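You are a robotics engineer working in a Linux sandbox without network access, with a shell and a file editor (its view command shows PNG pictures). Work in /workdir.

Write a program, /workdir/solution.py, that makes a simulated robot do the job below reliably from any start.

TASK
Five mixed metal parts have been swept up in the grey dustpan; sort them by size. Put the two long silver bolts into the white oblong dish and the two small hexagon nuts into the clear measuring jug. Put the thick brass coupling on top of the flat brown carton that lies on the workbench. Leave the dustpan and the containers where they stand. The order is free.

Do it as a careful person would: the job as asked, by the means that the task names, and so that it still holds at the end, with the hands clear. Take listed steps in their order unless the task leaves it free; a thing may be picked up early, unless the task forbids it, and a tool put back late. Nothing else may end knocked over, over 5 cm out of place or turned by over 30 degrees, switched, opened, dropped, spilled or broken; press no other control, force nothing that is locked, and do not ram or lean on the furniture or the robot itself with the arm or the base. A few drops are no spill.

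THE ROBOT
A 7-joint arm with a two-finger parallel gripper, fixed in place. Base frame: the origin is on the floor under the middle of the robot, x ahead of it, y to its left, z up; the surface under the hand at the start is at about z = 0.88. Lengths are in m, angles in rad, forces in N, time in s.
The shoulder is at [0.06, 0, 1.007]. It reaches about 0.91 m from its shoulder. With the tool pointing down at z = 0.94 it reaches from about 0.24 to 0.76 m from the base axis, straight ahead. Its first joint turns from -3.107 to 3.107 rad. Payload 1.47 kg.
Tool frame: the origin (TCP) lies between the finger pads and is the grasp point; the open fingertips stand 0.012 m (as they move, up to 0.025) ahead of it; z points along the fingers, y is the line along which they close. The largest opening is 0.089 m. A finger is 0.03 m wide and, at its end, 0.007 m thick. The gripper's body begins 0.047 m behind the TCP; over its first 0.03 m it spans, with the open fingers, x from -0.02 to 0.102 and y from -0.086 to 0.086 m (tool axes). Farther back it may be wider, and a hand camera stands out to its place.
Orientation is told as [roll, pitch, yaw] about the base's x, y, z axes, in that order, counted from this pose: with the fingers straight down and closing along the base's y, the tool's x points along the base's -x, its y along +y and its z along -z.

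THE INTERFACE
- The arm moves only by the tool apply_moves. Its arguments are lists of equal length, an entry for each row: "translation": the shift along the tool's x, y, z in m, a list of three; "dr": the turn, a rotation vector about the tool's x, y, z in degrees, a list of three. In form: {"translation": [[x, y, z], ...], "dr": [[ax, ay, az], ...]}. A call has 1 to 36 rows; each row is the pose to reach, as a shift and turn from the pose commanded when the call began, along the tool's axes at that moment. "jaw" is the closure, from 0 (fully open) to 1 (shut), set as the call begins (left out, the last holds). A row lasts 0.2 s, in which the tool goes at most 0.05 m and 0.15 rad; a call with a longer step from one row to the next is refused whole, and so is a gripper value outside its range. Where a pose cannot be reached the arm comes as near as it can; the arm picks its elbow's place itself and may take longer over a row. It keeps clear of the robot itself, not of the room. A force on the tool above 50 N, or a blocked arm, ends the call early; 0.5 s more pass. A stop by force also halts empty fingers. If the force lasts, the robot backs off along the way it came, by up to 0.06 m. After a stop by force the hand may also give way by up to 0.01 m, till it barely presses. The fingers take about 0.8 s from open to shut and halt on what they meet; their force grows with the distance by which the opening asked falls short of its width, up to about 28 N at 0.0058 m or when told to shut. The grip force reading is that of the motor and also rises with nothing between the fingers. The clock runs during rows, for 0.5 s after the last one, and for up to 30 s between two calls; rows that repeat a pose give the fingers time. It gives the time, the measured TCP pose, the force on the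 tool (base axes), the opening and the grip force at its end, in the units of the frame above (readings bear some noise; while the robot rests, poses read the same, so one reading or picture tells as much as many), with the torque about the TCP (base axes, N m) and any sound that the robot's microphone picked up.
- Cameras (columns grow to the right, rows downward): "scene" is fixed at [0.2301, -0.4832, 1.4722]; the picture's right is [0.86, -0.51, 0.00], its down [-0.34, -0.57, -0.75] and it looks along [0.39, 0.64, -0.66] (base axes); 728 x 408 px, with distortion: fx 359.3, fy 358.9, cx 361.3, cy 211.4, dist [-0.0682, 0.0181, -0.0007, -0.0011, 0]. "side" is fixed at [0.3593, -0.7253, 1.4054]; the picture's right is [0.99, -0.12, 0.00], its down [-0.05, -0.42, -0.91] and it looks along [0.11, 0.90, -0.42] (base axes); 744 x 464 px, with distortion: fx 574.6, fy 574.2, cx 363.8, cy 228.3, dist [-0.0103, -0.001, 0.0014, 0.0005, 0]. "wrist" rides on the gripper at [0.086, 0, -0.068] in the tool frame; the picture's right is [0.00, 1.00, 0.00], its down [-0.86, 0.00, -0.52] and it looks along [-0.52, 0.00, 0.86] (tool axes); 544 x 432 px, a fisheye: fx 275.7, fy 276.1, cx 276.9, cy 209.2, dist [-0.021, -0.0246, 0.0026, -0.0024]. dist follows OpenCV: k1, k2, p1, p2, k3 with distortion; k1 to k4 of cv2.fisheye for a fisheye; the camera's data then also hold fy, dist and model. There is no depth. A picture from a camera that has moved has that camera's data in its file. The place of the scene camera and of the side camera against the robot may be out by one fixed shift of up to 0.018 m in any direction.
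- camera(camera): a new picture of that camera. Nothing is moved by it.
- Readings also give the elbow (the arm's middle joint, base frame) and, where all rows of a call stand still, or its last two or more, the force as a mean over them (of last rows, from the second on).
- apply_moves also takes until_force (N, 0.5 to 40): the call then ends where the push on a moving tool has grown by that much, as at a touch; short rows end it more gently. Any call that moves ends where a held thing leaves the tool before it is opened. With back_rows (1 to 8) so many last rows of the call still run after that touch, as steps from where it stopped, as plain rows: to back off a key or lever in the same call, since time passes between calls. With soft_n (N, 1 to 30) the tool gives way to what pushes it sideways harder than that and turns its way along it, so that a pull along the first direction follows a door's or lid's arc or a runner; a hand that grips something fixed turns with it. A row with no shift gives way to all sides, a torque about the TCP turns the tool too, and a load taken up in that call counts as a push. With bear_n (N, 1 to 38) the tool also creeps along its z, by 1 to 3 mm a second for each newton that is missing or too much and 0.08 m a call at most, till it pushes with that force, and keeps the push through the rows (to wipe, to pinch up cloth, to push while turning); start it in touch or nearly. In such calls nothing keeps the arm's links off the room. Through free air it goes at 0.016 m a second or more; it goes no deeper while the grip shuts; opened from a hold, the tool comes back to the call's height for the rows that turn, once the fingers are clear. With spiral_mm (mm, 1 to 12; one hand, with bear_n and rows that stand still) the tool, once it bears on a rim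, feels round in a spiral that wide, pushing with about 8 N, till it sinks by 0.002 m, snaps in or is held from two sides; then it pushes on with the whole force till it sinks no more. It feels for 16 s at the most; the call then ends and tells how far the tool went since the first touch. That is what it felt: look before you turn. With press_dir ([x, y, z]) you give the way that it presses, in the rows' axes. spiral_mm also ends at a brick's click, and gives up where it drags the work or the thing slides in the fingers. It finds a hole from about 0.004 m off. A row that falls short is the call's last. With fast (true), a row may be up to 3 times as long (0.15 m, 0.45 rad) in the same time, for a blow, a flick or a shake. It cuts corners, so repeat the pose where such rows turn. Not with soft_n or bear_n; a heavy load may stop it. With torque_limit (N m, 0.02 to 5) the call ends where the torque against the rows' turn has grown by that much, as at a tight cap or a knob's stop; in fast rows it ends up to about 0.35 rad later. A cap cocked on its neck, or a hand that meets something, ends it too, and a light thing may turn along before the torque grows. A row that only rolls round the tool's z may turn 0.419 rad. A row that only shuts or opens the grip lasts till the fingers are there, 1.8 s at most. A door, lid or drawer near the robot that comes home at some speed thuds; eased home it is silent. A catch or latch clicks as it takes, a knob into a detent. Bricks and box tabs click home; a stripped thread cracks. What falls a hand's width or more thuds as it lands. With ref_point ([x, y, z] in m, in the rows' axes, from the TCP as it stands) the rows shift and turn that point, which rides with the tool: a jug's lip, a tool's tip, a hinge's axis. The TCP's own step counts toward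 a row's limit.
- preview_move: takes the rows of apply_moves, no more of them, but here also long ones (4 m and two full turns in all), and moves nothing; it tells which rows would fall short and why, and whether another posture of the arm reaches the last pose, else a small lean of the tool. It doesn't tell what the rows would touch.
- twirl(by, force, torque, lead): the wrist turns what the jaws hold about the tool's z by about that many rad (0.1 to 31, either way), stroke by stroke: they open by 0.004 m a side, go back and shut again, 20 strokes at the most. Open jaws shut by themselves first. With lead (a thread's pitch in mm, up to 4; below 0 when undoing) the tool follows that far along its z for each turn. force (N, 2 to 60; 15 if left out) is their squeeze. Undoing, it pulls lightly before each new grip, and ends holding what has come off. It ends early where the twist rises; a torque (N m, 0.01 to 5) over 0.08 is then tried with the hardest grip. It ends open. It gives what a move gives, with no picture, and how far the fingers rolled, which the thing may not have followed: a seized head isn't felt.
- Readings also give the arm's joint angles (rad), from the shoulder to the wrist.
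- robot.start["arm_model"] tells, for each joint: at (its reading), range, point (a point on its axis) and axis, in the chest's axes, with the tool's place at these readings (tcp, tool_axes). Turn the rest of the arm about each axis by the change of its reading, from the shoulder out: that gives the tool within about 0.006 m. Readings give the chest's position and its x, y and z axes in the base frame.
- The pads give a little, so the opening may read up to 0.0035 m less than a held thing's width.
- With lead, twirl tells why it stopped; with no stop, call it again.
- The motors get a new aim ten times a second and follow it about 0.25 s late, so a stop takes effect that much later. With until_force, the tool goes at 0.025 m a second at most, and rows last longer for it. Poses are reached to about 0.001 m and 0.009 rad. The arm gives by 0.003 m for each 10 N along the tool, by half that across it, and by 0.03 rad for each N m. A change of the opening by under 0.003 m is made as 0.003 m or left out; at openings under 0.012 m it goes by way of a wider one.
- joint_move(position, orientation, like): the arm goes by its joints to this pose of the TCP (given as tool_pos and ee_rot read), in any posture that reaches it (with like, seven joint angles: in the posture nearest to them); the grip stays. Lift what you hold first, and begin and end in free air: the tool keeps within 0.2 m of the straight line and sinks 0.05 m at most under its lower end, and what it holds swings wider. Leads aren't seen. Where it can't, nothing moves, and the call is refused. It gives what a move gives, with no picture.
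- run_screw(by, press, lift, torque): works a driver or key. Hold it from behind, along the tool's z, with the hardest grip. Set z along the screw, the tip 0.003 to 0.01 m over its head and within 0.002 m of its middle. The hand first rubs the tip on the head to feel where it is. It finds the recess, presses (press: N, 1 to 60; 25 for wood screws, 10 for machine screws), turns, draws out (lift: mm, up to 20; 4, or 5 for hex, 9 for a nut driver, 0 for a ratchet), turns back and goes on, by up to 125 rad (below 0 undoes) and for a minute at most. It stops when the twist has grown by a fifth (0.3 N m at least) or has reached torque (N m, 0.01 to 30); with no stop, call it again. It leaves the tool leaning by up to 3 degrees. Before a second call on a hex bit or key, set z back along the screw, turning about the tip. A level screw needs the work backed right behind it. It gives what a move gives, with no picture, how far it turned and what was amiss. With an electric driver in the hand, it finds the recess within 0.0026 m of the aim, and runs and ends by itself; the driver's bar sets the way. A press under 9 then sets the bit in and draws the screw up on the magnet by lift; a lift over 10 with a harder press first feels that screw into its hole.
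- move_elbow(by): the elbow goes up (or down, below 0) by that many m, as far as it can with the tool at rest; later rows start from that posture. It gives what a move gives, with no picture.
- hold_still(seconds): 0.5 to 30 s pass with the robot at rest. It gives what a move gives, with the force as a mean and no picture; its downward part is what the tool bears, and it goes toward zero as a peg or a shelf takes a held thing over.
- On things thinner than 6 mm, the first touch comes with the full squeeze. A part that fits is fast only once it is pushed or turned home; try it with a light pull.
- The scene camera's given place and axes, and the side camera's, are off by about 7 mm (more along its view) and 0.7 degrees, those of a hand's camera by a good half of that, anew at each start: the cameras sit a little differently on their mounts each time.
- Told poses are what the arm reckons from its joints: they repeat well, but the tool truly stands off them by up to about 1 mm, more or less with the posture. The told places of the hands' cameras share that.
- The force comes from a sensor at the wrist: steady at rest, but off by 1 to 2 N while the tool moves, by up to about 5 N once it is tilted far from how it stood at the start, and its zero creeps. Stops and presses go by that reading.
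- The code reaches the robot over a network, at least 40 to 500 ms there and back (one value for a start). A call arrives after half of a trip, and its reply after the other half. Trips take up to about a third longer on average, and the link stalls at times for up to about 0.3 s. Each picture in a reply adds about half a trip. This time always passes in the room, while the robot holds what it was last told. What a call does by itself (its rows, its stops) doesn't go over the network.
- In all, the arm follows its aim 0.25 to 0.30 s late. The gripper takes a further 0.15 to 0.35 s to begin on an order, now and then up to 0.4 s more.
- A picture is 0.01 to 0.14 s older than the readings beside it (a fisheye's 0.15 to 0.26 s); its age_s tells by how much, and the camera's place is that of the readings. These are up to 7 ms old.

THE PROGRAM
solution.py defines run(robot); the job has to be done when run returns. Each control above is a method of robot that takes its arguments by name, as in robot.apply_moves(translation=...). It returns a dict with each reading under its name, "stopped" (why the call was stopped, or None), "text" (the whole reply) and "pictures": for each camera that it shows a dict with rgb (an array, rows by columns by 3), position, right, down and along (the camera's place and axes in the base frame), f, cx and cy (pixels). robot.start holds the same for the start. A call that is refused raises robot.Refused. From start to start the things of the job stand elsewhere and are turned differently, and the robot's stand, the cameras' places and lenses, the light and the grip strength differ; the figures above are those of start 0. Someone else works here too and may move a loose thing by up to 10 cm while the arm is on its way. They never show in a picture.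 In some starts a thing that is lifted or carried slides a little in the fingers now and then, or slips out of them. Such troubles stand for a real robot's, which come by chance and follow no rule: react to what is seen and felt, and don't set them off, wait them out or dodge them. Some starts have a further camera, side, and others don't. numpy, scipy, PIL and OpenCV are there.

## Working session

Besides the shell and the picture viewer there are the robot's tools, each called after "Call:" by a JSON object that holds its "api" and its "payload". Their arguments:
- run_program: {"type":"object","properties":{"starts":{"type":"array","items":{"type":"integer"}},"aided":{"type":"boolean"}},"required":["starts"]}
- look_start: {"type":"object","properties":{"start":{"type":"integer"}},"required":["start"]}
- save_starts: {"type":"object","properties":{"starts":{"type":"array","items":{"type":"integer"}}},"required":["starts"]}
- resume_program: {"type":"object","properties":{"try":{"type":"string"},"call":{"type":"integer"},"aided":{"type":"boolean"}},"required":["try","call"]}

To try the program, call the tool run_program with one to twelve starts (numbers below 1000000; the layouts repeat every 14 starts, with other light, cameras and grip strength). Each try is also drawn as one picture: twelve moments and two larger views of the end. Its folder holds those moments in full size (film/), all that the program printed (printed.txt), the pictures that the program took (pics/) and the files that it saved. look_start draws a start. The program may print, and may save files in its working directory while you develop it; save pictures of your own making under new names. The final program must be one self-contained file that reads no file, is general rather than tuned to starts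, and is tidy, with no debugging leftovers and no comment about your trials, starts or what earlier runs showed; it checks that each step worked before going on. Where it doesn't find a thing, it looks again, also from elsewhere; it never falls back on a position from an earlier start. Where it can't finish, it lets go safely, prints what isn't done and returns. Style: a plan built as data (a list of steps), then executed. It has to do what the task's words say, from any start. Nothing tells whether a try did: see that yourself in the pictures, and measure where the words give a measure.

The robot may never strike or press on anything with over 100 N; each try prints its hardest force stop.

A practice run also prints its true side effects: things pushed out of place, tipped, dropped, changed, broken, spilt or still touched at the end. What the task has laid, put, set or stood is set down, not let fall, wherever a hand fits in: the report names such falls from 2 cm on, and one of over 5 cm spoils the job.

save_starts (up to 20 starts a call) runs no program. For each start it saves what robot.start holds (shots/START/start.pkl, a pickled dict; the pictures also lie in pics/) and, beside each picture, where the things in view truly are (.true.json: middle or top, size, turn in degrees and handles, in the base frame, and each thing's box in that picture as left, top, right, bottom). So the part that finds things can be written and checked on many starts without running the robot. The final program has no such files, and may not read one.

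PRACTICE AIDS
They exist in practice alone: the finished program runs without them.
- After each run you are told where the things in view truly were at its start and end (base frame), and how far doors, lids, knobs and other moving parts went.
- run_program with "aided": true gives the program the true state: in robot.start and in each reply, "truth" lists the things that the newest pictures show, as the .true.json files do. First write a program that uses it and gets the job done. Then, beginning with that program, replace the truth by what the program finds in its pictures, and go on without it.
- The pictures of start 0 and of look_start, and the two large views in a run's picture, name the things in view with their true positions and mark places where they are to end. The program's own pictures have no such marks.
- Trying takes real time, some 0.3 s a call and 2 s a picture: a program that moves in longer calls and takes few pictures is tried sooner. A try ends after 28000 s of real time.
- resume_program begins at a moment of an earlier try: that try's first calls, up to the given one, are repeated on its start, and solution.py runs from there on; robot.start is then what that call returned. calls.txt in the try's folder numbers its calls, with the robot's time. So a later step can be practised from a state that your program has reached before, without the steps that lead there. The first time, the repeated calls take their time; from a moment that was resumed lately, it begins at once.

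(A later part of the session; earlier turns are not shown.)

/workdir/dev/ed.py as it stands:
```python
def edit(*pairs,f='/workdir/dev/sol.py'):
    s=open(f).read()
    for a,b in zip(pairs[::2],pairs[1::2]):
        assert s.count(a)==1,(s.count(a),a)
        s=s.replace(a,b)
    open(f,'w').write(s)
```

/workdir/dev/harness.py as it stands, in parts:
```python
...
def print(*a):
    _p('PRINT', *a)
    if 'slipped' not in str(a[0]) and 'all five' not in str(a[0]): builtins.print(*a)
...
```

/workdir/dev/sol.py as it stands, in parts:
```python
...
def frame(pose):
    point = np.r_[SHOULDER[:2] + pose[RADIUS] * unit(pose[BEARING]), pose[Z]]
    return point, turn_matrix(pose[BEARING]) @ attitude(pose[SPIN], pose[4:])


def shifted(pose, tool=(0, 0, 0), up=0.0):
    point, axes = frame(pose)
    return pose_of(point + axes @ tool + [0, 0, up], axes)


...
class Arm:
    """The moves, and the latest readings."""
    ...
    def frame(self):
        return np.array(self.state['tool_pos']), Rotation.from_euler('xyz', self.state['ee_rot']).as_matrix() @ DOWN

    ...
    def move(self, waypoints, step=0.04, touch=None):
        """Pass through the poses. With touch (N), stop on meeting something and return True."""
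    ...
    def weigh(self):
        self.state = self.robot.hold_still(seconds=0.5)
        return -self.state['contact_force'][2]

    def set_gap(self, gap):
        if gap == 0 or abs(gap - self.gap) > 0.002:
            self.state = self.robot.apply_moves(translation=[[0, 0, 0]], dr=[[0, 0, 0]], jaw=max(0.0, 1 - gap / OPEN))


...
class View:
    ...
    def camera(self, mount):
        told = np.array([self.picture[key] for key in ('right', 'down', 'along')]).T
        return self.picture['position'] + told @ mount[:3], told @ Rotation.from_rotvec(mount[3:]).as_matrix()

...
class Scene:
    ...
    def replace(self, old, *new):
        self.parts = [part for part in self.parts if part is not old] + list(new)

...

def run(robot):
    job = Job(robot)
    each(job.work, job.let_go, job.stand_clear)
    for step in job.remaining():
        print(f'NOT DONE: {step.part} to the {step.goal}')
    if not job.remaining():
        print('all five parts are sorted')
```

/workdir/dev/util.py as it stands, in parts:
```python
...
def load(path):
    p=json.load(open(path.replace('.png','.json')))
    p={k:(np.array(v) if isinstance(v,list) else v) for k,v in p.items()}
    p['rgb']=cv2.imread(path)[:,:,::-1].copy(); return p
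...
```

Call:
{"api": "run_program", "payload": {"starts": [100,101,102,103,104,105,106]}}

```text
start 100: the program ran to its end; ended at 342 s after 145 calls; force stops 0; side effects: none; picture: runs/027_start100/film.png
truly, at the start (base frame, m): bolt middle [0.48, 0.154, 0.892], turned -90.0 degrees; soaking dish middle [0.622, -0.075, 0.922], turned 0.0 degrees; bolt middle [0.36, 0.154, 0.892], turned -90.0 degrees; nut middle [0.44, 0.104, 0.888], turned -90.0 degrees; measuring jug middle [0.329, -0.308, 0.952], turned -166.0 degrees; nut middle [0.41, 0.174, 0.888], turned -90.0 degrees; brass coupling middle [0.39, 0.104, 0.898], turned -90.0 degrees; water panel carton middle [0.551, 0.564, 0.905], turned 0.0 degrees; dustpan middle [0.42, 0.192, 0.912], turned -90.0 degrees; hose clip middle [0.32, -0.096, 0.886], turned -90.0 degrees
truly, at the end (base frame, m): bolt middle [0.629, -0.057, 0.893], turned -90.0 degrees; soaking dish middle [0.622, -0.075, 0.922], turned 0.0 degrees; bolt middle [0.567, -0.056, 0.892], turned -86.0 degrees; nut middle [0.336, -0.321, 0.888], turned -129.0 degrees; measuring jug middle [0.329, -0.308, 0.952], turned -166.0 degrees; nut middle [0.371, -0.283, 0.888], turned 143.0 degrees; brass coupling middle [0.493, 0.514, 0.944], turned 0.0 degrees; water panel carton middle [0.551, 0.564, 0.905], turned 0.0 degrees; dustpan middle [0.42, 0.192, 0.912], turned -90.0 degrees; hose clip middle [0.32, -0.096, 0.886], turned -90.0 degrees
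truly, parts that move: humidity dial turns from 0 (shut) to 270 (open) degrees: 0 at the start, 0 to 0 on the way, 0 at the end; power switch turns from 0 (shut) to 70 (open) degrees: 0 at the start, 0 to 0 on the way, 0 at the end; blower switch turns from 0 (shut) to 70 (open) degrees: 0 at the start, 0 to 0 on the way, 0 at the end; water valve lever turns from 0 (shut) to 90 (open) degrees: 0 at the start, 0 to 0 on the way, 0 at the end; tuck tongue turns from 0 (shut) to 95 (open) degrees: -0 at the start, -0 to -0 on the way, -0 at the end; carton flap turns from 0 (shut) to 170 (open) degrees: -0 at the start, -0 to -0 on the way, -0 at the end
bolt: the part slipped from the fingers
all five parts are sorted

start 101: the program ran to its end; ended at 320 s after 119 calls; force stops 0; side effects: none; picture: runs/027_start101/film.png
truly, at the start (base frame, m): bolt middle [0.247, 0.487, 0.892], turned -45.0 degrees; soaking dish middle [0.504, 0.517, 0.922], turned -23.0 degrees; bolt middle [0.162, 0.402, 0.892], turned -45.0 degrees; nut middle [0.254, 0.424, 0.888], turned -45.0 degrees; measuring jug middle [0.433, 0.102, 0.952], turned -116.0 degrees; nut middle [0.183, 0.452, 0.888], turned -45.0 degrees; brass coupling middle [0.218, 0.388, 0.898], turned -45.0 degrees; water panel carton middle [0.007, 0.827, 0.905], turned 45.0 degrees; dustpan middle [0.177, 0.472, 0.912], turned -45.0 degrees; hose clip middle [0.31, 0.197, 0.886], turned -45.0 degrees
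truly, at the end (base frame, m): bolt middle [0.445, 0.554, 0.893], turned -112.0 degrees; soaking dish middle [0.504, 0.517, 0.922], turned -23.0 degrees; bolt middle [0.487, 0.536, 0.893], turned -113.0 degrees; nut middle [0.438, 0.115, 0.896], turned -165.0 degrees; measuring jug middle [0.433, 0.102, 0.952], turned -116.0 degrees; nut middle [0.439, 0.115, 0.888], turned -148.0 degrees; brass coupling middle [-0.011, 0.761, 0.944], turned -46.0 degrees; water panel carton middle [0.007, 0.827, 0.905], turned 45.0 degrees; dustpan middle [0.177, 0.472, 0.912], turned -45.0 degrees; hose clip middle [0.31, 0.197, 0.886], turned -45.0 degrees
truly, parts that move: humidity dial turns from 0 (shut) to 270 (open) degrees: 0 at the start, 0 to 0 on the way, 0 at the end; power switch turns from 0 (shut) to 70 (open) degrees: 0 at the start, 0 to 0 on the way, 0 at the end; blower switch turns from 0 (shut) to 70 (open) degrees: 0 at the start, 0 to 0 on the way, 0 at the end; water valve lever turns from 0 (shut) to 90 (open) degrees: 0 at the start, 0 to 0 on the way, 0 at the end; carton flap turns from 0 (shut) to 170 (open) degrees: -0 at the start, -0 to -0 on the way, -0 at the end
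all five parts are sorted

start 102: the program ran to its end; ended at 292 s after 112 calls; force stops 0; side effects: none; picture: runs/027_start102/film.png
truly, at the start (base frame, m): bolt middle [0.48, -0.013, 0.892], turned -90.0 degrees; soaking dish middle [0.76, -0.115, 0.922], turned 40.0 degrees; bolt middle [0.36, -0.013, 0.892], turned -90.0 degrees; nut middle [0.44, -0.063, 0.888], turned -90.0 degrees; measuring jug middle [0.365, -0.39, 0.952], turned 92.0 degrees; nut middle [0.41, 0.007, 0.888], turned -90.0 degrees; brass coupling middle [0.39, -0.063, 0.898], turned -90.0 degrees; water panel carton middle [0.551, 0.397, 0.905], turned 0.0 degrees; dustpan middle [0.42, 0.025, 0.912], turned -90.0 degrees
truly, at the end (base frame, m): bolt middle [0.76, -0.105, 0.893], turned 129.0 degrees; soaking dish middle [0.76, -0.115, 0.922], turned 40.0 degrees; bolt middle [0.72, -0.171, 0.893], turned -53.0 degrees; nut middle [0.365, -0.397, 0.888], turned -172.0 degrees; measuring jug middle [0.365, -0.39, 0.952], turned 92.0 degrees; nut middle [0.372, -0.426, 0.888], turned 177.0 degrees; brass coupling middle [0.552, 0.394, 0.944], turned 0.0 degrees; water panel carton middle [0.551, 0.397, 0.905], turned 0.0 degrees; dustpan middle [0.42, 0.025, 0.912], turned -90.0 degrees; hose clip middle [0.32, -0.263, 0.886], turned -90.0 degrees
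truly, parts that move: tuck tongue turns from 0 (shut) to 95 (open) degrees: -0 at the start, -0 to -0 on the way, -0 at the end; carton flap turns from 0 (shut) to 170 (open) degrees: -0 at the start, -0 to -0 on the way, -0 at the end; power switch turns from 0 (shut) to 70 (open) degrees: 0 at the start, 0 to 0 on the way, 0 at the end; blower switch turns from 0 (shut) to 70 (open) degrees: 0 at the start, 0 to 0 on the way, 0 at the end; water valve lever turns from 0 (shut) to 90 (open) degrees: 0 at the start, 0 to 0 on the way, 0 at the end; humidity dial turns from 0 (shut) to 270 (open) degrees: 0 at the start, 0 to 0 on the way, 0 at the end; humidifier door turns from 0 (shut) to 112 (open) degrees: 0.1 at the start, 0.1 to 0.1 on the way, 0.1 at the end
all five parts are sorted

start 103: the program ran to its end; ended at 372 s after 120 calls; force stops 0; side effects: none; picture: runs/027_start103/film.png
truly, at the start (base frame, m): bolt middle [0.58, 0.12, 0.892], turned -90.0 degrees; soaking dish middle [0.755, 0.143, 0.922], turned 96.0 degrees; bolt middle [0.46, 0.12, 0.892], turned -90.0 degrees; nut middle [0.54, 0.07, 0.888], turned -90.0 degrees; measuring jug middle [0.489, -0.312, 0.952], turned -11.0 degrees; nut middle [0.51, 0.14, 0.888], turned -90.0 degrees; brass coupling middle [0.49, 0.07, 0.898], turned -90.0 degrees; water panel carton middle [0.651, 0.53, 0.905], turned 0.0 degrees; dustpan middle [0.52, 0.158, 0.912], turned -90.0 degrees
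truly, at the end (base frame, m): bolt middle [0.761, 0.144, 0.892], turned 178.0 degrees; soaking dish middle [0.755, 0.143, 0.922], turned 96.0 degrees; bolt middle [0.767, 0.099, 0.892], turned 173.0 degrees; nut middle [0.477, -0.304, 0.888], turned -100.0 degrees; measuring jug middle [0.489, -0.312, 0.952], turned -11.0 degrees; nut middle [0.456, -0.33, 0.888], turned 94.0 degrees; brass coupling middle [0.576, 0.501, 0.944], turned 93.0 degrees; water panel carton middle [0.651, 0.53, 0.905], turned 0.0 degrees; dustpan middle [0.52, 0.158, 0.912], turned -90.0 degrees; hose clip middle [0.42, -0.13, 0.886], turned -90.0 degrees
truly, parts that move: humidity dial turns from 0 (shut) to 270 (open) degrees: 0 at the start, 0 to 0 on the way, 0 at the end; power switch turns from 0 (shut) to 70 (open) degrees: 0 at the start, 0 to 0 on the way, 0 at the end; blower switch turns from 0 (shut) to 70 (open) degrees: 0 at the start, 0 to 0 on the way, 0 at the end; water valve lever turns from 0 (shut) to 90 (open) degrees: 0 at the start, 0 to 0 on the way, 0 at the end; carton flap turns from 0 (shut) to 170 (open) degrees: -0 at the start, -0 to -0 on the way, -0 at the end; tuck tongue turns from 0 (shut) to 95 (open) degrees: -0 at the start, -0 to -0 on the way, -0 at the end
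all five parts are sorted

start 104: the program ran to its end; ended at 320 s after 114 calls; force stops 0; side effects: none; picture: runs/027_start104/film.png
truly, at the start (base frame, m): bolt middle [0.242, 0.437, 0.892], turned -45.0 degrees; soaking dish middle [0.632, 0.486, 0.922], turned -142.0 degrees; bolt middle [0.157, 0.352, 0.892], turned -45.0 degrees; nut middle [0.249, 0.373, 0.888], turned -45.0 degrees; measuring jug middle [0.507, -0.024, 0.952], turned 97.0 degrees; nut middle [0.178, 0.402, 0.888], turned -45.0 degrees; brass coupling middle [0.213, 0.338, 0.898], turned -45.0 degrees; water panel carton middle [0.002, 0.777, 0.905], turned 45.0 degrees; dustpan middle [0.173, 0.421, 0.912], turned -45.0 degrees
truly, at the end (base frame, m): bolt middle [0.607, 0.484, 0.893], turned -55.0 degrees; soaking dish middle [0.632, 0.486, 0.922], turned -142.0 degrees; bolt middle [0.571, 0.456, 0.893], turned -54.0 degrees; nut middle [0.508, -0.039, 0.888], turned -131.0 degrees; measuring jug middle [0.507, -0.024, 0.952], turned 97.0 degrees; nut middle [0.488, -0.025, 0.888], turned -157.0 degrees; brass coupling middle [-0.007, 0.722, 0.944], turned -43.0 degrees; water panel carton middle [0.002, 0.777, 0.905], turned 45.0 degrees; dustpan middle [0.173, 0.421, 0.912], turned -45.0 degrees; hose clip middle [0.305, 0.147, 0.886], turned -45.0 degrees
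truly, parts that move: humidity dial turns from 0 (shut) to 270 (open) degrees: 0 at the start, 0 to 0 on the way, 0 at the end; power switch turns from 0 (shut) to 70 (open) degrees: 0 at the start, 0 to 0 on the way, 0 at the end; blower switch turns from 0 (shut) to 70 (open) degrees: 0 at the start, 0 to 0 on the way, 0 at the end; water valve lever turns from 0 (shut) to 90 (open) degrees: 0 at the start, 0 to 0 on the way, 0 at the end; tuck tongue turns from 0 (shut) to 95 (open) degrees: -0 at the start, -0 to -0 on the way, -0 at the end; carton flap turns from 0 (shut) to 170 (open) degrees: -0 at the start, -0 to -0 on the way, -0 at the end; humidifier door turns from 0 (shut) to 112 (open) degrees: 0.1 at the start, 0.1 to 0.1 on the way, 0.1 at the end
all five parts are sorted

start 105: the program ran to its end; ended at 309 s after 113 calls; force stops 0; side effects: none; picture: runs/027_start105/film.png
truly, at the start (base frame, m): bolt middle [0.53, 0.119, 0.892], turned -90.0 degrees; soaking dish middle [0.692, -0.024, 0.922], turned -88.0 degrees; bolt middle [0.41, 0.119, 0.892], turned -90.0 degrees; nut middle [0.49, 0.069, 0.888], turned -90.0 degrees; measuring jug middle [0.473, -0.435, 0.952], turned -71.0 degrees; nut middle [0.46, 0.139, 0.888], turned -90.0 degrees; brass coupling middle [0.44, 0.069, 0.898], turned -90.0 degrees; water panel carton middle [0.601, 0.529, 0.905], turned 0.0 degrees
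truly, at the end (base frame, m): bolt middle [0.705, -0.069, 0.893], turned -177.0 degrees; soaking dish middle [0.692, -0.024, 0.922], turned -88.0 degrees; bolt middle [0.703, -0.021, 0.893], turned -178.0 degrees; nut middle [0.449, -0.405, 0.888], turned -128.0 degrees; measuring jug middle [0.473, -0.435, 0.952], turned -71.0 degrees; nut middle [0.472, -0.419, 0.888], turned 170.0 degrees; brass coupling middle [0.553, 0.5, 0.944], turned -88.0 degrees; water panel carton middle [0.601, 0.529, 0.905], turned 0.0 degrees; dustpan middle [0.47, 0.157, 0.912], turned -90.0 degrees; hose clip middle [0.37, -0.131, 0.886], turned -90.0 degrees
truly, parts that move: tuck tongue turns from 0 (shut) to 95 (open) degrees: -0 at the start, -0 to -0 on the way, -0 at the end; humidity dial turns from 0 (shut) to 270 (open) degrees: 0 at the start, 0 to 0 on the way, 0 at the end; power switch turns from 0 (shut) to 70 (open) degrees: 0 at the start, 0 to 0 on the way, 0 at the end; carton flap turns from 0 (shut) to 170 (open) degrees: -0 at the start, -0 to -0 on the way, -0 at the end; water valve lever turns from 0 (shut) to 90 (open) degrees: 0 at the start, 0 to 0 on the way, 0 at the end; blower switch turns from 0 (shut) to 70 (open) degrees: 0 at the start, 0 to 0 on the way, 0 at the end
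all five parts are sorted

start 106: the simulator could not run this start; take another
```

View /workdir/runs/027_start100/film.png

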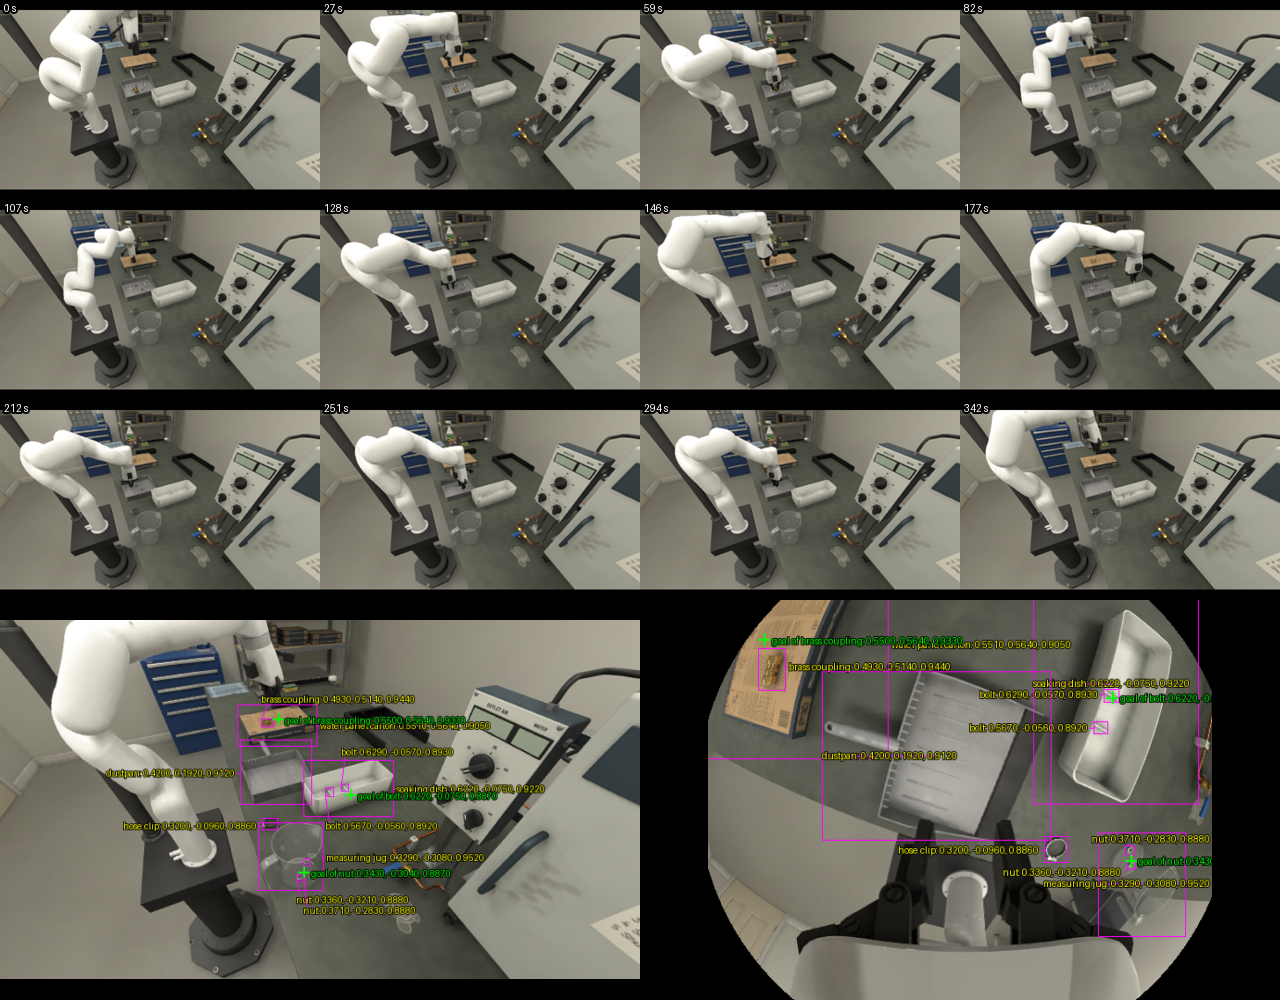

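Call:
{"api": "run_program", "payload": {"starts": [107,108,109,110,111,112,113,120]}}

```text
start 107: the program ran to its end; ended at 345 s after 138 calls; force stops 0; side effects: none; picture: runs/028_start107/film.png
truly, at the start (base frame, m): bolt middle [0.48, -0.029, 0.892], turned -90.0 degrees; soaking dish middle [0.666, -0.084, 0.922], turned 101.0 degrees; bolt middle [0.36, -0.029, 0.892], turned -90.0 degrees; nut middle [0.44, -0.079, 0.888], turned -90.0 degrees; measuring jug middle [0.463, -0.368, 0.952], turned 36.0 degrees; nut middle [0.41, -0.009, 0.888], turned -90.0 degrees; brass coupling middle [0.39, -0.079, 0.898], turned -90.0 degrees; water panel carton middle [0.551, 0.381, 0.905], turned 0.0 degrees; dustpan middle [0.42, 0.009, 0.912], turned -90.0 degrees
truly, at the end (base frame, m): bolt middle [0.672, -0.079, 0.893], turned 10.0 degrees; soaking dish middle [0.666, -0.084, 0.922], turned 101.0 degrees; bolt middle [0.661, -0.011, 0.893], turned 11.0 degrees; nut middle [0.456, -0.374, 0.896], turned -108.0 degrees; measuring jug middle [0.463, -0.368, 0.952], turned 36.0 degrees; nut middle [0.458, -0.376, 0.888], turned -171.0 degrees; brass coupling middle [0.548, 0.382, 0.944], turned 0.0 degrees; water panel carton middle [0.551, 0.381, 0.905], turned 0.0 degrees; dustpan middle [0.42, 0.009, 0.912], turned -90.0 degrees; power switch middle [0.664, -0.395, 1.126], turned to 0.0 degrees (shut 0.0, open 70.0); hose clip middle [0.32, -0.279, 0.886], turned -90.0 degrees; humidity dial middle [0.665, -0.435, 1.228], turned to 0.0 degrees (shut 0.0, open 270.0)
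truly, parts that move: humidity dial turns from 0 (shut) to 270 (open) degrees: 0 at the start, 0 to 0 on the way, 0 at the end; power switch turns from 0 (shut) to 70 (open) degrees: 0 at the start, 0 to 0 on the way, 0 at the end; blower switch turns from 0 (shut) to 70 (open) degrees: 0 at the start, 0 to 0 on the way, 0 at the end; water valve lever turns from 0 (shut) to 90 (open) degrees: 0 at the start, 0 to 0 on the way, 0 at the end; carton flap turns from 0 (shut) to 170 (open) degrees: -0 at the start, -0 to -0 on the way, -0 at the end; tuck tongue turns from 0 (shut) to 95 (open) degrees: -0 at the start, -0 to -0 on the way, -0 at the end; humidifier door turns from 0 (shut) to 112 (open) degrees: 0.1 at the start, 0.1 to 0.1 on the way, 0.1 at the end
bolt: the fingers did not close on the bolt alone
all five parts are sorted

start 108: the program ran to its end; ended at 319 s after 121 calls; force stops 0; side effects: none; picture: runs/028_start108/film.png
truly, at the start (base frame, m): bolt middle [0.48, -0.034, 0.892], turned -90.0 degrees; soaking dish middle [0.722, -0.177, 0.922], turned 87.0 degrees; bolt middle [0.36, -0.034, 0.892], turned -90.0 degrees; nut middle [0.44, -0.084, 0.888], turned -90.0 degrees; measuring jug middle [0.509, -0.3, 0.952], turned -174.0 degrees; nut middle [0.41, -0.014, 0.888], turned -90.0 degrees; brass coupling middle [0.39, -0.084, 0.898], turned -90.0 degrees; water panel carton middle [0.551, 0.376, 0.905], turned 0.0 degrees; hose clip middle [0.32, -0.284, 0.886], turned -90.0 degrees
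truly, at the end (base frame, m): bolt middle [0.766, -0.114, 0.913], turned -2.0 degrees; soaking dish middle [0.727, -0.176, 0.922], turned 85.0 degrees; bolt middle [0.74, -0.169, 0.893], turned -6.0 degrees; nut middle [0.493, -0.31, 0.892], turned 56.0 degrees; measuring jug middle [0.509, -0.299, 0.952], turned -174.0 degrees; nut middle [0.522, -0.297, 0.888], turned -122.0 degrees; brass coupling middle [0.551, 0.367, 0.944], turned 89.0 degrees; water panel carton middle [0.551, 0.376, 0.905], turned 0.0 degrees; dustpan middle [0.42, 0.004, 0.912], turned -90.0 degrees; hose clip middle [0.32, -0.284, 0.886], turned -90.0 degrees; power switch middle [0.664, -0.445, 1.126], turned to 0.0 degrees (shut 0.0, open 70.0)
truly, parts that move: humidity dial turns from 0 (shut) to 270 (open) degrees: 0 at the start, 0 to 0 on the way, 0 at the end; power switch turns from 0 (shut) to 70 (open) degrees: 0 at the start, 0 to 0 on the way, 0 at the end; blower switch turns from 0 (shut) to 70 (open) degrees: 0 at the start, 0 to 0 on the way, 0 at the end; tuck tongue turns from 0 (shut) to 95 (open) degrees: -0 at the start, -0 to -0 on the way, -0 at the end; carton flap turns from 0 (shut) to 170 (open) degrees: -0 at the start, -0 to -0 on the way, -0 at the end; water valve lever turns from 0 (shut) to 90 (open) degrees: 0 at the start, 0 to 0 on the way, 0 at the end
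all five parts are sorted

start 109: the program ran to its end; ended at 317 s after 115 calls; force stops 0; side effects: none; picture: runs/028_start109/film.png
truly, at the start (base frame, m): bolt middle [0.438, 0.07, 0.892], turned -90.0 degrees; soaking dish middle [0.68, 0.166, 0.922], turned 19.0 degrees; bolt middle [0.318, 0.07, 0.892], turned -90.0 degrees; nut middle [0.398, 0.02, 0.888], turned -90.0 degrees; measuring jug middle [0.513, -0.167, 0.952], turned 7.0 degrees; nut middle [0.368, 0.09, 0.888], turned -90.0 degrees; brass coupling middle [0.348, 0.02, 0.898], turned -90.0 degrees; water panel carton middle [0.509, 0.48, 0.905], turned 0.0 degrees; dustpan middle [0.378, 0.108, 0.912], turned -90.0 degrees; hose clip middle [0.278, -0.18, 0.886], turned -90.0 degrees
truly, at the end (base frame, m): bolt middle [0.655, 0.17, 0.893], turned -73.0 degrees; soaking dish middle [0.68, 0.166, 0.922], turned 19.0 degrees; bolt middle [0.61, 0.156, 0.893], turned -73.0 degrees; nut middle [0.498, -0.171, 0.888], turned -123.0 degrees; measuring jug middle [0.513, -0.167, 0.952], turned 7.0 degrees; nut middle [0.48, -0.178, 0.888], turned 3.0 degrees; brass coupling middle [0.51, 0.444, 0.944], turned -89.0 degrees; water panel carton middle [0.509, 0.48, 0.905], turned 0.0 degrees; dustpan middle [0.378, 0.108, 0.912], turned -90.0 degrees; hose clip middle [0.278, -0.18, 0.886], turned -90.0 degrees
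truly, parts that move: tuck tongue turns from 0 (shut) to 95 (open) degrees: -0 at the start, -0 to -0 on the way, -0 at the end; carton flap turns from 0 (shut) to 170 (open) degrees: -0 at the start, -0 to -0 on the way, -0 at the end; humidity dial turns from 0 (shut) to 270 (open) degrees: 0 at the start, 0 to 0 on the way, 0 at the end; power switch turns from 0 (shut) to 70 (open) degrees: 0 at the start, 0 to 0 on the way, 0 at the end; blower switch turns from 0 (shut) to 70 (open) degrees: 0 at the start, 0 to 0 on the way, 0 at the end; water valve lever turns from 0 (shut) to 90 (open) degrees: 0 at the start, 0 to 0 on the way, 0 at the end
all five parts are sorted

start 110: the program ran to its end; ended at 428 s after 147 calls; force stops 0; side effects: none; picture: runs/028_start110/film.png
truly, at the start (base frame, m): bolt middle [0.475, 0.12, 0.892], turned -90.0 degrees; soaking dish middle [0.734, -0.097, 0.922], turned -7.0 degrees; bolt middle [0.355, 0.12, 0.892], turned -90.0 degrees; nut middle [0.435, 0.07, 0.888], turned -90.0 degrees; measuring jug middle [0.48, -0.125, 0.952], turned 80.0 degrees; nut middle [0.405, 0.14, 0.888], turned -90.0 degrees; brass coupling middle [0.385, 0.07, 0.898], turned -90.0 degrees; water panel carton middle [0.546, 0.53, 0.905], turned 0.0 degrees; power switch middle [0.614, -0.395, 1.126], turned to 0.0 degrees (shut 0.0, open 70.0); hose clip middle [0.315, -0.13, 0.886], turned -90.0 degrees; humidity dial middle [0.615, -0.435, 1.228], turned to 0.0 degrees (shut 0.0, open 270.0); blower switch middle [0.614, -0.475, 1.126], turned to 0.0 degrees (shut 0.0, open 70.0); water valve lever middle [0.506, -0.425, 0.945], turned to 0.0 degrees (shut 0.0, open 90.0)
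truly, at the end (base frame, m): bolt middle [0.749, -0.111, 0.89], turned 177.0 degrees; soaking dish middle [0.734, -0.097, 0.922], turned -8.0 degrees; bolt middle [0.683, -0.075, 0.892], turned -93.0 degrees; nut middle [0.477, -0.144, 0.888], turned -155.0 degrees; measuring jug middle [0.48, -0.125, 0.952], turned 80.0 degrees; nut middle [0.467, -0.163, 0.888], turned -67.0 degrees; brass coupling middle [0.487, 0.502, 0.944], turned -91.0 degrees; water panel carton middle [0.546, 0.53, 0.905], turned 0.0 degrees; dustpan middle [0.415, 0.158, 0.912], turned -90.0 degrees; hose clip middle [0.315, -0.13, 0.886], turned -90.0 degrees
truly, parts that move: power switch turns from 0 (shut) to 70 (open) degrees: 0 at the start, 0 to 0 on the way, 0 at the end; humidity dial turns from 0 (shut) to 270 (open) degrees: 0 at the start, 0 to 0 on the way, 0 at the end; blower switch turns from 0 (shut) to 70 (open) degrees: 0 at the start, 0 to 0 on the way, 0 at the end; water valve lever turns from 0 (shut) to 90 (open) degrees: 0 at the start, 0 to 0 on the way, 0 at the end; tuck tongue turns from 0 (shut) to 95 (open) degrees: -0 at the start, -0 to -0 on the way, -0 at the end; carton flap turns from 0 (shut) to 170 (open) degrees: -0 at the start, -0 to -0 on the way, -0 at the end
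bolt: the part slipped from the fingers
bolt: the part slipped from the fingers
all five parts are sorted

start 111: the program ran to its end; ended at 326 s after 118 calls; force stops 0; side effects: none; picture: runs/028_start111/film.png
truly, at the start (base frame, m): bolt middle [0.613, 0.12, 0.892], turned -90.0 degrees; soaking dish middle [0.81, 0.131, 0.922], turned -101.0 degrees; bolt middle [0.493, 0.12, 0.892], turned -90.0 degrees; nut middle [0.573, 0.07, 0.888], turned -90.0 degrees; measuring jug middle [0.427, -0.301, 0.952], turned 162.0 degrees; nut middle [0.543, 0.14, 0.888], turned -90.0 degrees; brass coupling middle [0.523, 0.07, 0.898], turned -90.0 degrees; water panel carton middle [0.684, 0.53, 0.905], turned 0.0 degrees
truly, at the end (base frame, m): bolt middle [0.795, 0.064, 0.893], turned 167.0 degrees; soaking dish middle [0.81, 0.131, 0.922], turned -101.0 degrees; bolt middle [0.816, 0.099, 0.892], turned 161.0 degrees; nut middle [0.441, -0.305, 0.888], turned -136.0 degrees; measuring jug middle [0.427, -0.301, 0.952], turned 162.0 degrees; nut middle [0.475, -0.29, 0.888], turned 35.0 degrees; brass coupling middle [0.624, 0.496, 0.944], turned -87.0 degrees; water panel carton middle [0.684, 0.53, 0.905], turned 0.0 degrees; dustpan middle [0.553, 0.158, 0.912], turned -90.0 degrees; hose clip middle [0.453, -0.13, 0.886], turned -90.0 degrees
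truly, parts that move: power switch turns from 0 (shut) to 70 (open) degrees: 0 at the start, 0 to 0 on the way, 0 at the end; blower switch turns from 0 (shut) to 70 (open) degrees: 0 at the start, 0 to 0 on the way, 0 at the end; water valve lever turns from 0 (shut) to 90 (open) degrees: 0 at the start, 0 to 0 on the way, 0 at the end; humidity dial turns from 0 (shut) to 270 (open) degrees: 0 at the start, 0 to 0 on the way, 0 at the end; tuck tongue turns from 0 (shut) to 95 (open) degrees: -0 at the start, -0 to -0 on the way, -0 at the end; carton flap turns from 0 (shut) to 170 (open) degrees: -0 at the start, -0 to -0 on the way, -0 at the end
all five parts are sorted

start 112: the program ran to its end; ended at 348 s after 134 calls; force stops 0; side effects: none; picture: runs/028_start112/film.png
truly, at the start (base frame, m): bolt middle [0.431, 0.12, 0.892], turned -90.0 degrees; soaking dish middle [0.672, 0.144, 0.922], turned -133.0 degrees; bolt middle [0.311, 0.12, 0.892], turned -90.0 degrees; nut middle [0.391, 0.07, 0.888], turned -90.0 degrees; measuring jug middle [0.571, -0.218, 0.952], turned -78.0 degrees; nut middle [0.361, 0.14, 0.888], turned -90.0 degrees; brass coupling middle [0.341, 0.07, 0.898], turned -90.0 degrees; water panel carton middle [0.502, 0.53, 0.905], turned 0.0 degrees; dustpan middle [0.371, 0.158, 0.912], turned -90.0 degrees
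truly, at the end (base frame, m): bolt middle [0.663, 0.154, 0.893], turned -44.0 degrees; soaking dish middle [0.672, 0.144, 0.922], turned -133.0 degrees; bolt middle [0.617, 0.102, 0.893], turned -44.0 degrees; nut middle [0.567, -0.209, 0.892], turned -80.0 degrees; measuring jug middle [0.571, -0.218, 0.952], turned -78.0 degrees; nut middle [0.601, -0.192, 0.892], turned -40.0 degrees; brass coupling middle [0.456, 0.499, 0.944], turned -91.0 degrees; water panel carton middle [0.502, 0.53, 0.905], turned 0.0 degrees; dustpan middle [0.372, 0.16, 0.912], turned -90.0 degrees; hose clip middle [0.271, -0.13, 0.886], turned -90.0 degrees
truly, parts that move: tuck tongue turns from 0 (shut) to 95 (open) degrees: -0 at the start, -0 to -0 on the way, -0 at the end; carton flap turns from 0 (shut) to 170 (open) degrees: -0 at the start, -0 to -0 on the way, -0 at the end; humidity dial turns from 0 (shut) to 270 (open) degrees: 0 at the start, 0 to 0 on the way, 0 at the end; power switch turns from 0 (shut) to 70 (open) degrees: 0 at the start, 0 to 0 on the way, 0 at the end; blower switch turns from 0 (shut) to 70 (open) degrees: 0 at the start, 0 to 0 on the way, 0 at the end; water valve lever turns from 0 (shut) to 90 (open) degrees: 0 at the start, 0 to 0 on the way, 0 at the end
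nut: the fingers did not close on the nut alone
all five parts are sorted

start 113: the program ran to its end; ended at 318 s after 119 calls; force stops 0; side effects: none; picture: runs/028_start113/film.png
truly, at the start (base frame, m): bolt middle [0.48, 0.031, 0.892], turned -90.0 degrees; soaking dish middle [0.753, -0.074, 0.922], turned -70.0 degrees; bolt middle [0.36, 0.031, 0.892], turned -90.0 degrees; nut middle [0.44, -0.019, 0.888], turned -90.0 degrees; measuring jug middle [0.487, -0.256, 0.952], turned -7.0 degrees; nut middle [0.41, 0.051, 0.888], turned -90.0 degrees; brass coupling middle [0.39, -0.019, 0.898], turned -90.0 degrees; water panel carton middle [0.551, 0.441, 0.905], turned 0.0 degrees; hose clip middle [0.32, -0.219, 0.886], turned -90.0 degrees; humidity dial middle [0.665, -0.435, 1.228], turned to 0.0 degrees (shut 0.0, open 270.0); power switch middle [0.664, -0.395, 1.126], turned to 0.0 degrees (shut 0.0, open 70.0); water valve lever middle [0.556, -0.425, 0.945], turned to 0.0 degrees (shut 0.0, open 90.0); blower switch middle [0.664, -0.475, 1.126], turned to 0.0 degrees (shut 0.0, open 70.0)
truly, at the end (base frame, m): bolt middle [0.739, -0.003, 0.893], turned -159.0 degrees; soaking dish middle [0.753, -0.074, 0.922], turned -70.0 degrees; bolt middle [0.766, -0.078, 0.893], turned -160.0 degrees; nut middle [0.451, -0.281, 0.888], turned -3.0 degrees; measuring jug middle [0.487, -0.256, 0.952], turned -7.0 degrees; nut middle [0.472, -0.253, 0.888], turned -174.0 degrees; brass coupling middle [0.517, 0.441, 0.944], turned 1.0 degrees; water panel carton middle [0.551, 0.441, 0.905], turned 0.0 degrees; dustpan middle [0.42, 0.069, 0.912], turned -90.0 degrees; hose clip middle [0.32, -0.219, 0.886],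 turned -90.0 degrees
truly, parts that move: humidity dial turns from 0 (shut) to 270 (open) degrees: 0 at the start, 0 to 0 on the way, 0 at the end; power switch turns from 0 (shut) to 70 (open) degrees: 0 at the start, 0 to 0 on the way, 0 at the end; water valve lever turns from 0 (shut) to 90 (open) degrees: 0 at the start, 0 to 0 on the way, 0 at the end; blower switch turns from 0 (shut) to 70 (open) degrees: 0 at the start, 0 to 0 on the way, 0 at the end; tuck tongue turns from 0 (shut) to 95 (open) degrees: -0 at the start, -0 to -0 on the way, -0 at the end; carton flap turns from 0 (shut) to 170 (open) degrees: -0 at the start, -0 to -0 on the way, -0 at the end
all five parts are sorted

start 120: the simulator could not run this start; take another
```

View /workdir/runs/028_start108/film.png

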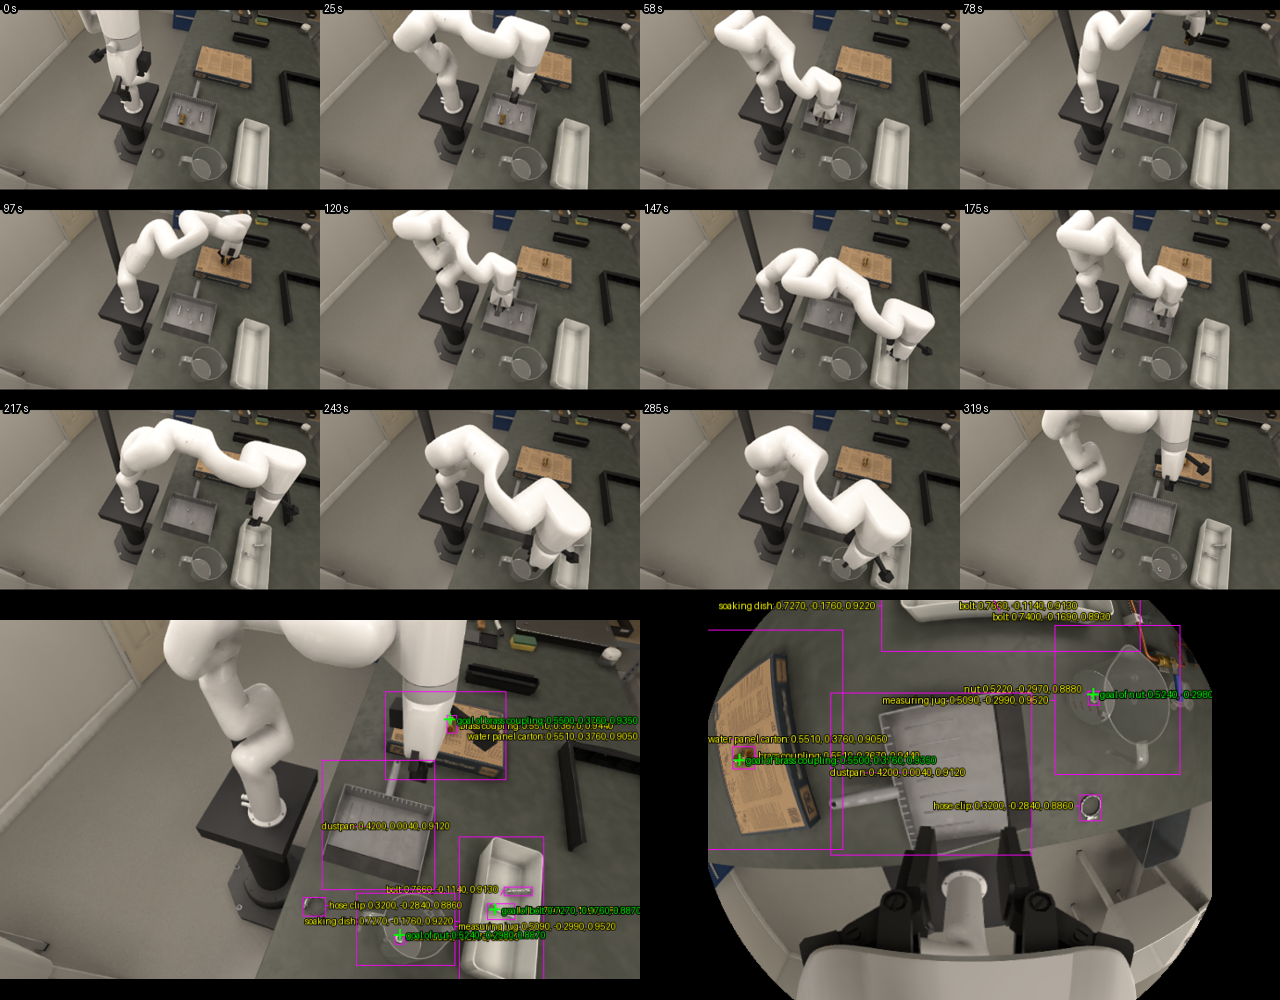

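```bash
cd /workdir; ls -d runs/*start8 runs/*start22 shots/8 shots/22 2>&1; ls runs/028_start108 runs/028_start108/pics; cat runs/028_start108/calls.txt | cut -c1-220 | sed -n 38,80p
```

```text
ls: cannot access 'runs/*start22': No such file or directory
ls: cannot access 'shots/22': No such file or directory
runs/007_start8
runs/011_start8
shots/8
runs/028_start108:
calls.txt
film
film.png
pics
printed.txt
solution.py

runs/028_start108/pics:
000_scene.json
000_scene.png
000_side.json
000_side.png
000_wrist.json
000_wrist.png
002_wrist.json
002_wrist.png
005_wrist.json
005_wrist.png
007_wrist.json
007_wrist.png
011_wrist.json
011_wrist.png
014_wrist.json
014_wrist.png
016_wrist.json
016_wrist.png
020_wrist.json
020_wrist.png
032_wrist.json
032_wrist.png
034_wrist.json
034_wrist.png
037_wrist.json
037_wrist.png
039_wrist.json
039_wrist.png
042_wrist.json
042_wrist.png
051_wrist.json
051_wrist.png
056_wrist.json
056_wrist.png
068_wrist.json
068_wrist.png
077_wrist.json
077_wrist.png
080_wrist.json
080_wrist.png
092_wrist.json
092_wrist.png
100_wrist.json
100_wrist.png
104_wrist.json
104_wrist.png
114_wrist.json
114_wrist.png
121_wrist.json
121_wrist.png
125_wrist.json
125_wrist.png
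135_wrist.json
135_wrist.png
142_wrist.json
142_wrist.png
145_wrist.json
145_wrist.png
147_wrist.json
147_wrist.png
149_wrist.json
149_wrist.png
38 98.8 s apply_moves
39 101.1 s apply_moves
40 101.3 s camera
41 106.0 s apply_moves
42 113.2 s apply_moves
43 113.3 s camera
44 115.2 s apply_moves
45 116.3 s hold_still
46 120.2 s apply_moves
47 122.7 s apply_moves
48 124.2 s apply_moves
49 126.2 s apply_moves
50 127.3 s hold_still
51 137.2 s apply_moves
52 137.3 s camera
53 142.2 s apply_moves
54 146.9 s apply_moves
55 152.1 s apply_moves
56 153.0 s apply_moves
57 154.3 s apply_moves
58 157.0 s apply_moves
59 157.2 s camera
60 160.0 s apply_moves
61 164.2 s apply_moves
62 164.3 s camera
63 166.2 s apply_moves
64 167.3 s hold_still
65 171.2 s apply_moves
66 173.8 s apply_moves
67 175.3 s apply_moves
68 177.2 s apply_moves
69 178.3 s hold_still
70 190.7 s apply_moves
71 190.9 s camera
72 199.4 s apply_moves
73 204.1 s apply_moves
74 209.4 s apply_moves
75 210.3 s apply_moves
76 211.8 s apply_moves
77 214.3 s apply_moves
78 214.5 s camera
79 217.3 s apply_moves
80 220.0 s apply_moves
```

```bash
cd /workdir/runs/028_start108; python - <<'E'
import cv2, numpy as np, json
names=['068','077','080','092','100','104']
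ims=[cv2.imread(f'pics/{n}_wrist.png') for n in names]
for n,im in zip(names,ims):
    cv2.putText(im,n,(5,25),0,0.8,(0,255,255),2)
    d=json.load(open(f'pics/{n}_wrist.json')); print(n,np.round(d['position'],3),np.round(d['along'],2))
cv2.imwrite('/tmp/a.png',np.vstack([np.hstack(ims[:3]),np.hstack(ims[3:])]))
E
ls film; sed -n 80,121p calls.txt | tr '\n' ';'
```

```text
068 [ 0.784 -0.167  1.121] [-0.36 -0.01 -0.93]
077 [ 0.725 -0.161  1.19 ] [-0.39  0.01 -0.92]
080 [ 0.472 -0.12   1.078] [ 0.03  0.52 -0.86]
092 [ 0.797 -0.103  1.118] [-0.41  0.01 -0.91]
100 [ 0.725 -0.108  1.19 ] [-0.38  0.01 -0.92]
104 [ 0.521 -0.106  1.077] [-0.5   0.13 -0.85]
00_0s.png
01_25s.png
02_58s.png
03_78s.png
04_97s.png
05_120s.png
06_147s.png
07_175s.png
08_217s.png
09_243s.png
10_285s.png
11_319s.png
80 220.0 s apply_moves;81 220.4 s camera;82 222.2 s apply_moves;83 223.4 s hold_still;84 227.3 s apply_moves;85 229.8 s apply_moves;86 231.1 s apply_moves;87 233.1 s apply_moves;88 234.3 s hold_still;89 239.9 s apply_moves;90 240.0 s camera;91 243.3 s apply_moves;92 247.1 s apply_moves;93 249.8 s apply_moves;94 251.1 s apply_moves;95 253.2 s apply_moves;96 253.4 s camera;97 256.2 s apply_moves;98 259.4 s apply_moves;99 259.6 s camera;100 261.4 s apply_moves;101 262.5 s hold_still;102 266.2 s apply_moves;103 268.8 s apply_moves;104 270.2 s apply_moves;105 272.3 s apply_moves;106 273.4 s hold_still;107 280.3 s apply_moves;108 280.5 s camera;109 284.6 s apply_moves;110 288.3 s apply_moves;111 291.0 s apply_moves;112 292.3 s apply_moves;113 294.4 s apply_moves;114 294.6 s camera;115 301.3 s apply_moves;116 301.4 s camera;117 305.4 s apply_moves;118 305.6 s camera;119 309.7 s apply_moves;120 309.9 s camera;121 318.9 s apply_moves;
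```

View /tmp/a.png

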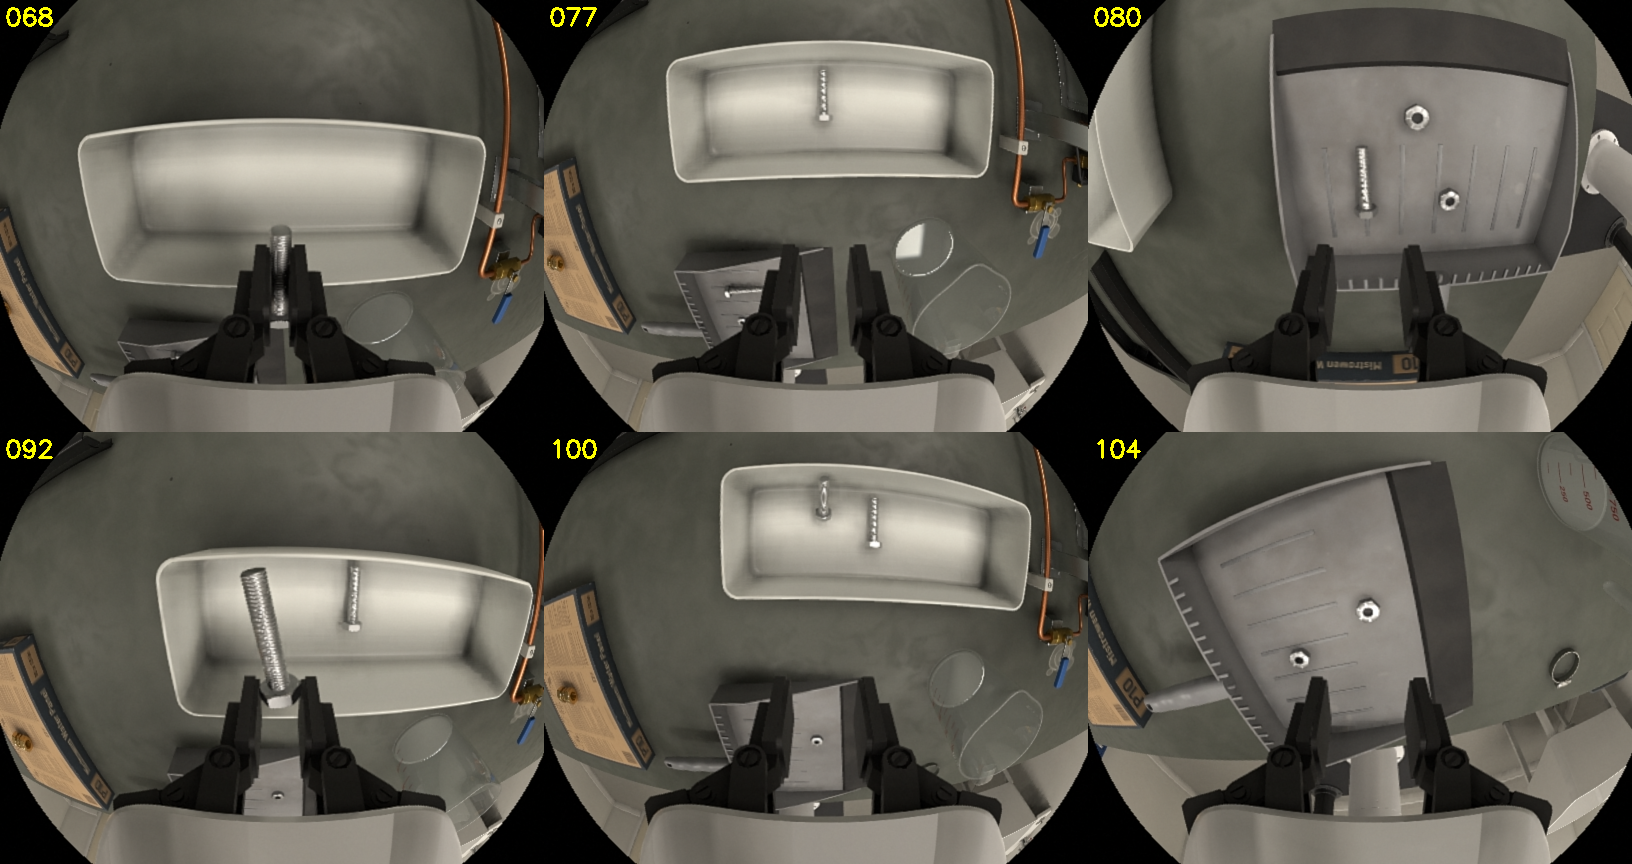

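```bash
cd /workdir && cp solution.py dev/sol_v2.py && python - <<'E'
s=open('dev/sol.py').read()
s=s.replace("""        return -self.state['contact_force'][2]
""","""        print('W', round(self.state['time'],1), self.state['tool_pos'], self.state['contact_force'], self.state['torque'], self.gap, np.round(self.frame[1][:,0],2))
        return -self.state['contact_force'][2]
""")
s+='''

def run(robot):
    arm = Arm(robot)
    def w(n=4):
        for _ in range(n):
            arm.weigh()
    w()
    arm.set_gap(0)
    w(1)
    arm.move([shifted(arm.pose, (0, 0, -0.02))], 0.005, touch=8)
    w()
    robot.camera(camera='wrist')
    print(arm.state['text'])
'''
open('solution.py','w').write(s)
E
```

```text
(no output)
```

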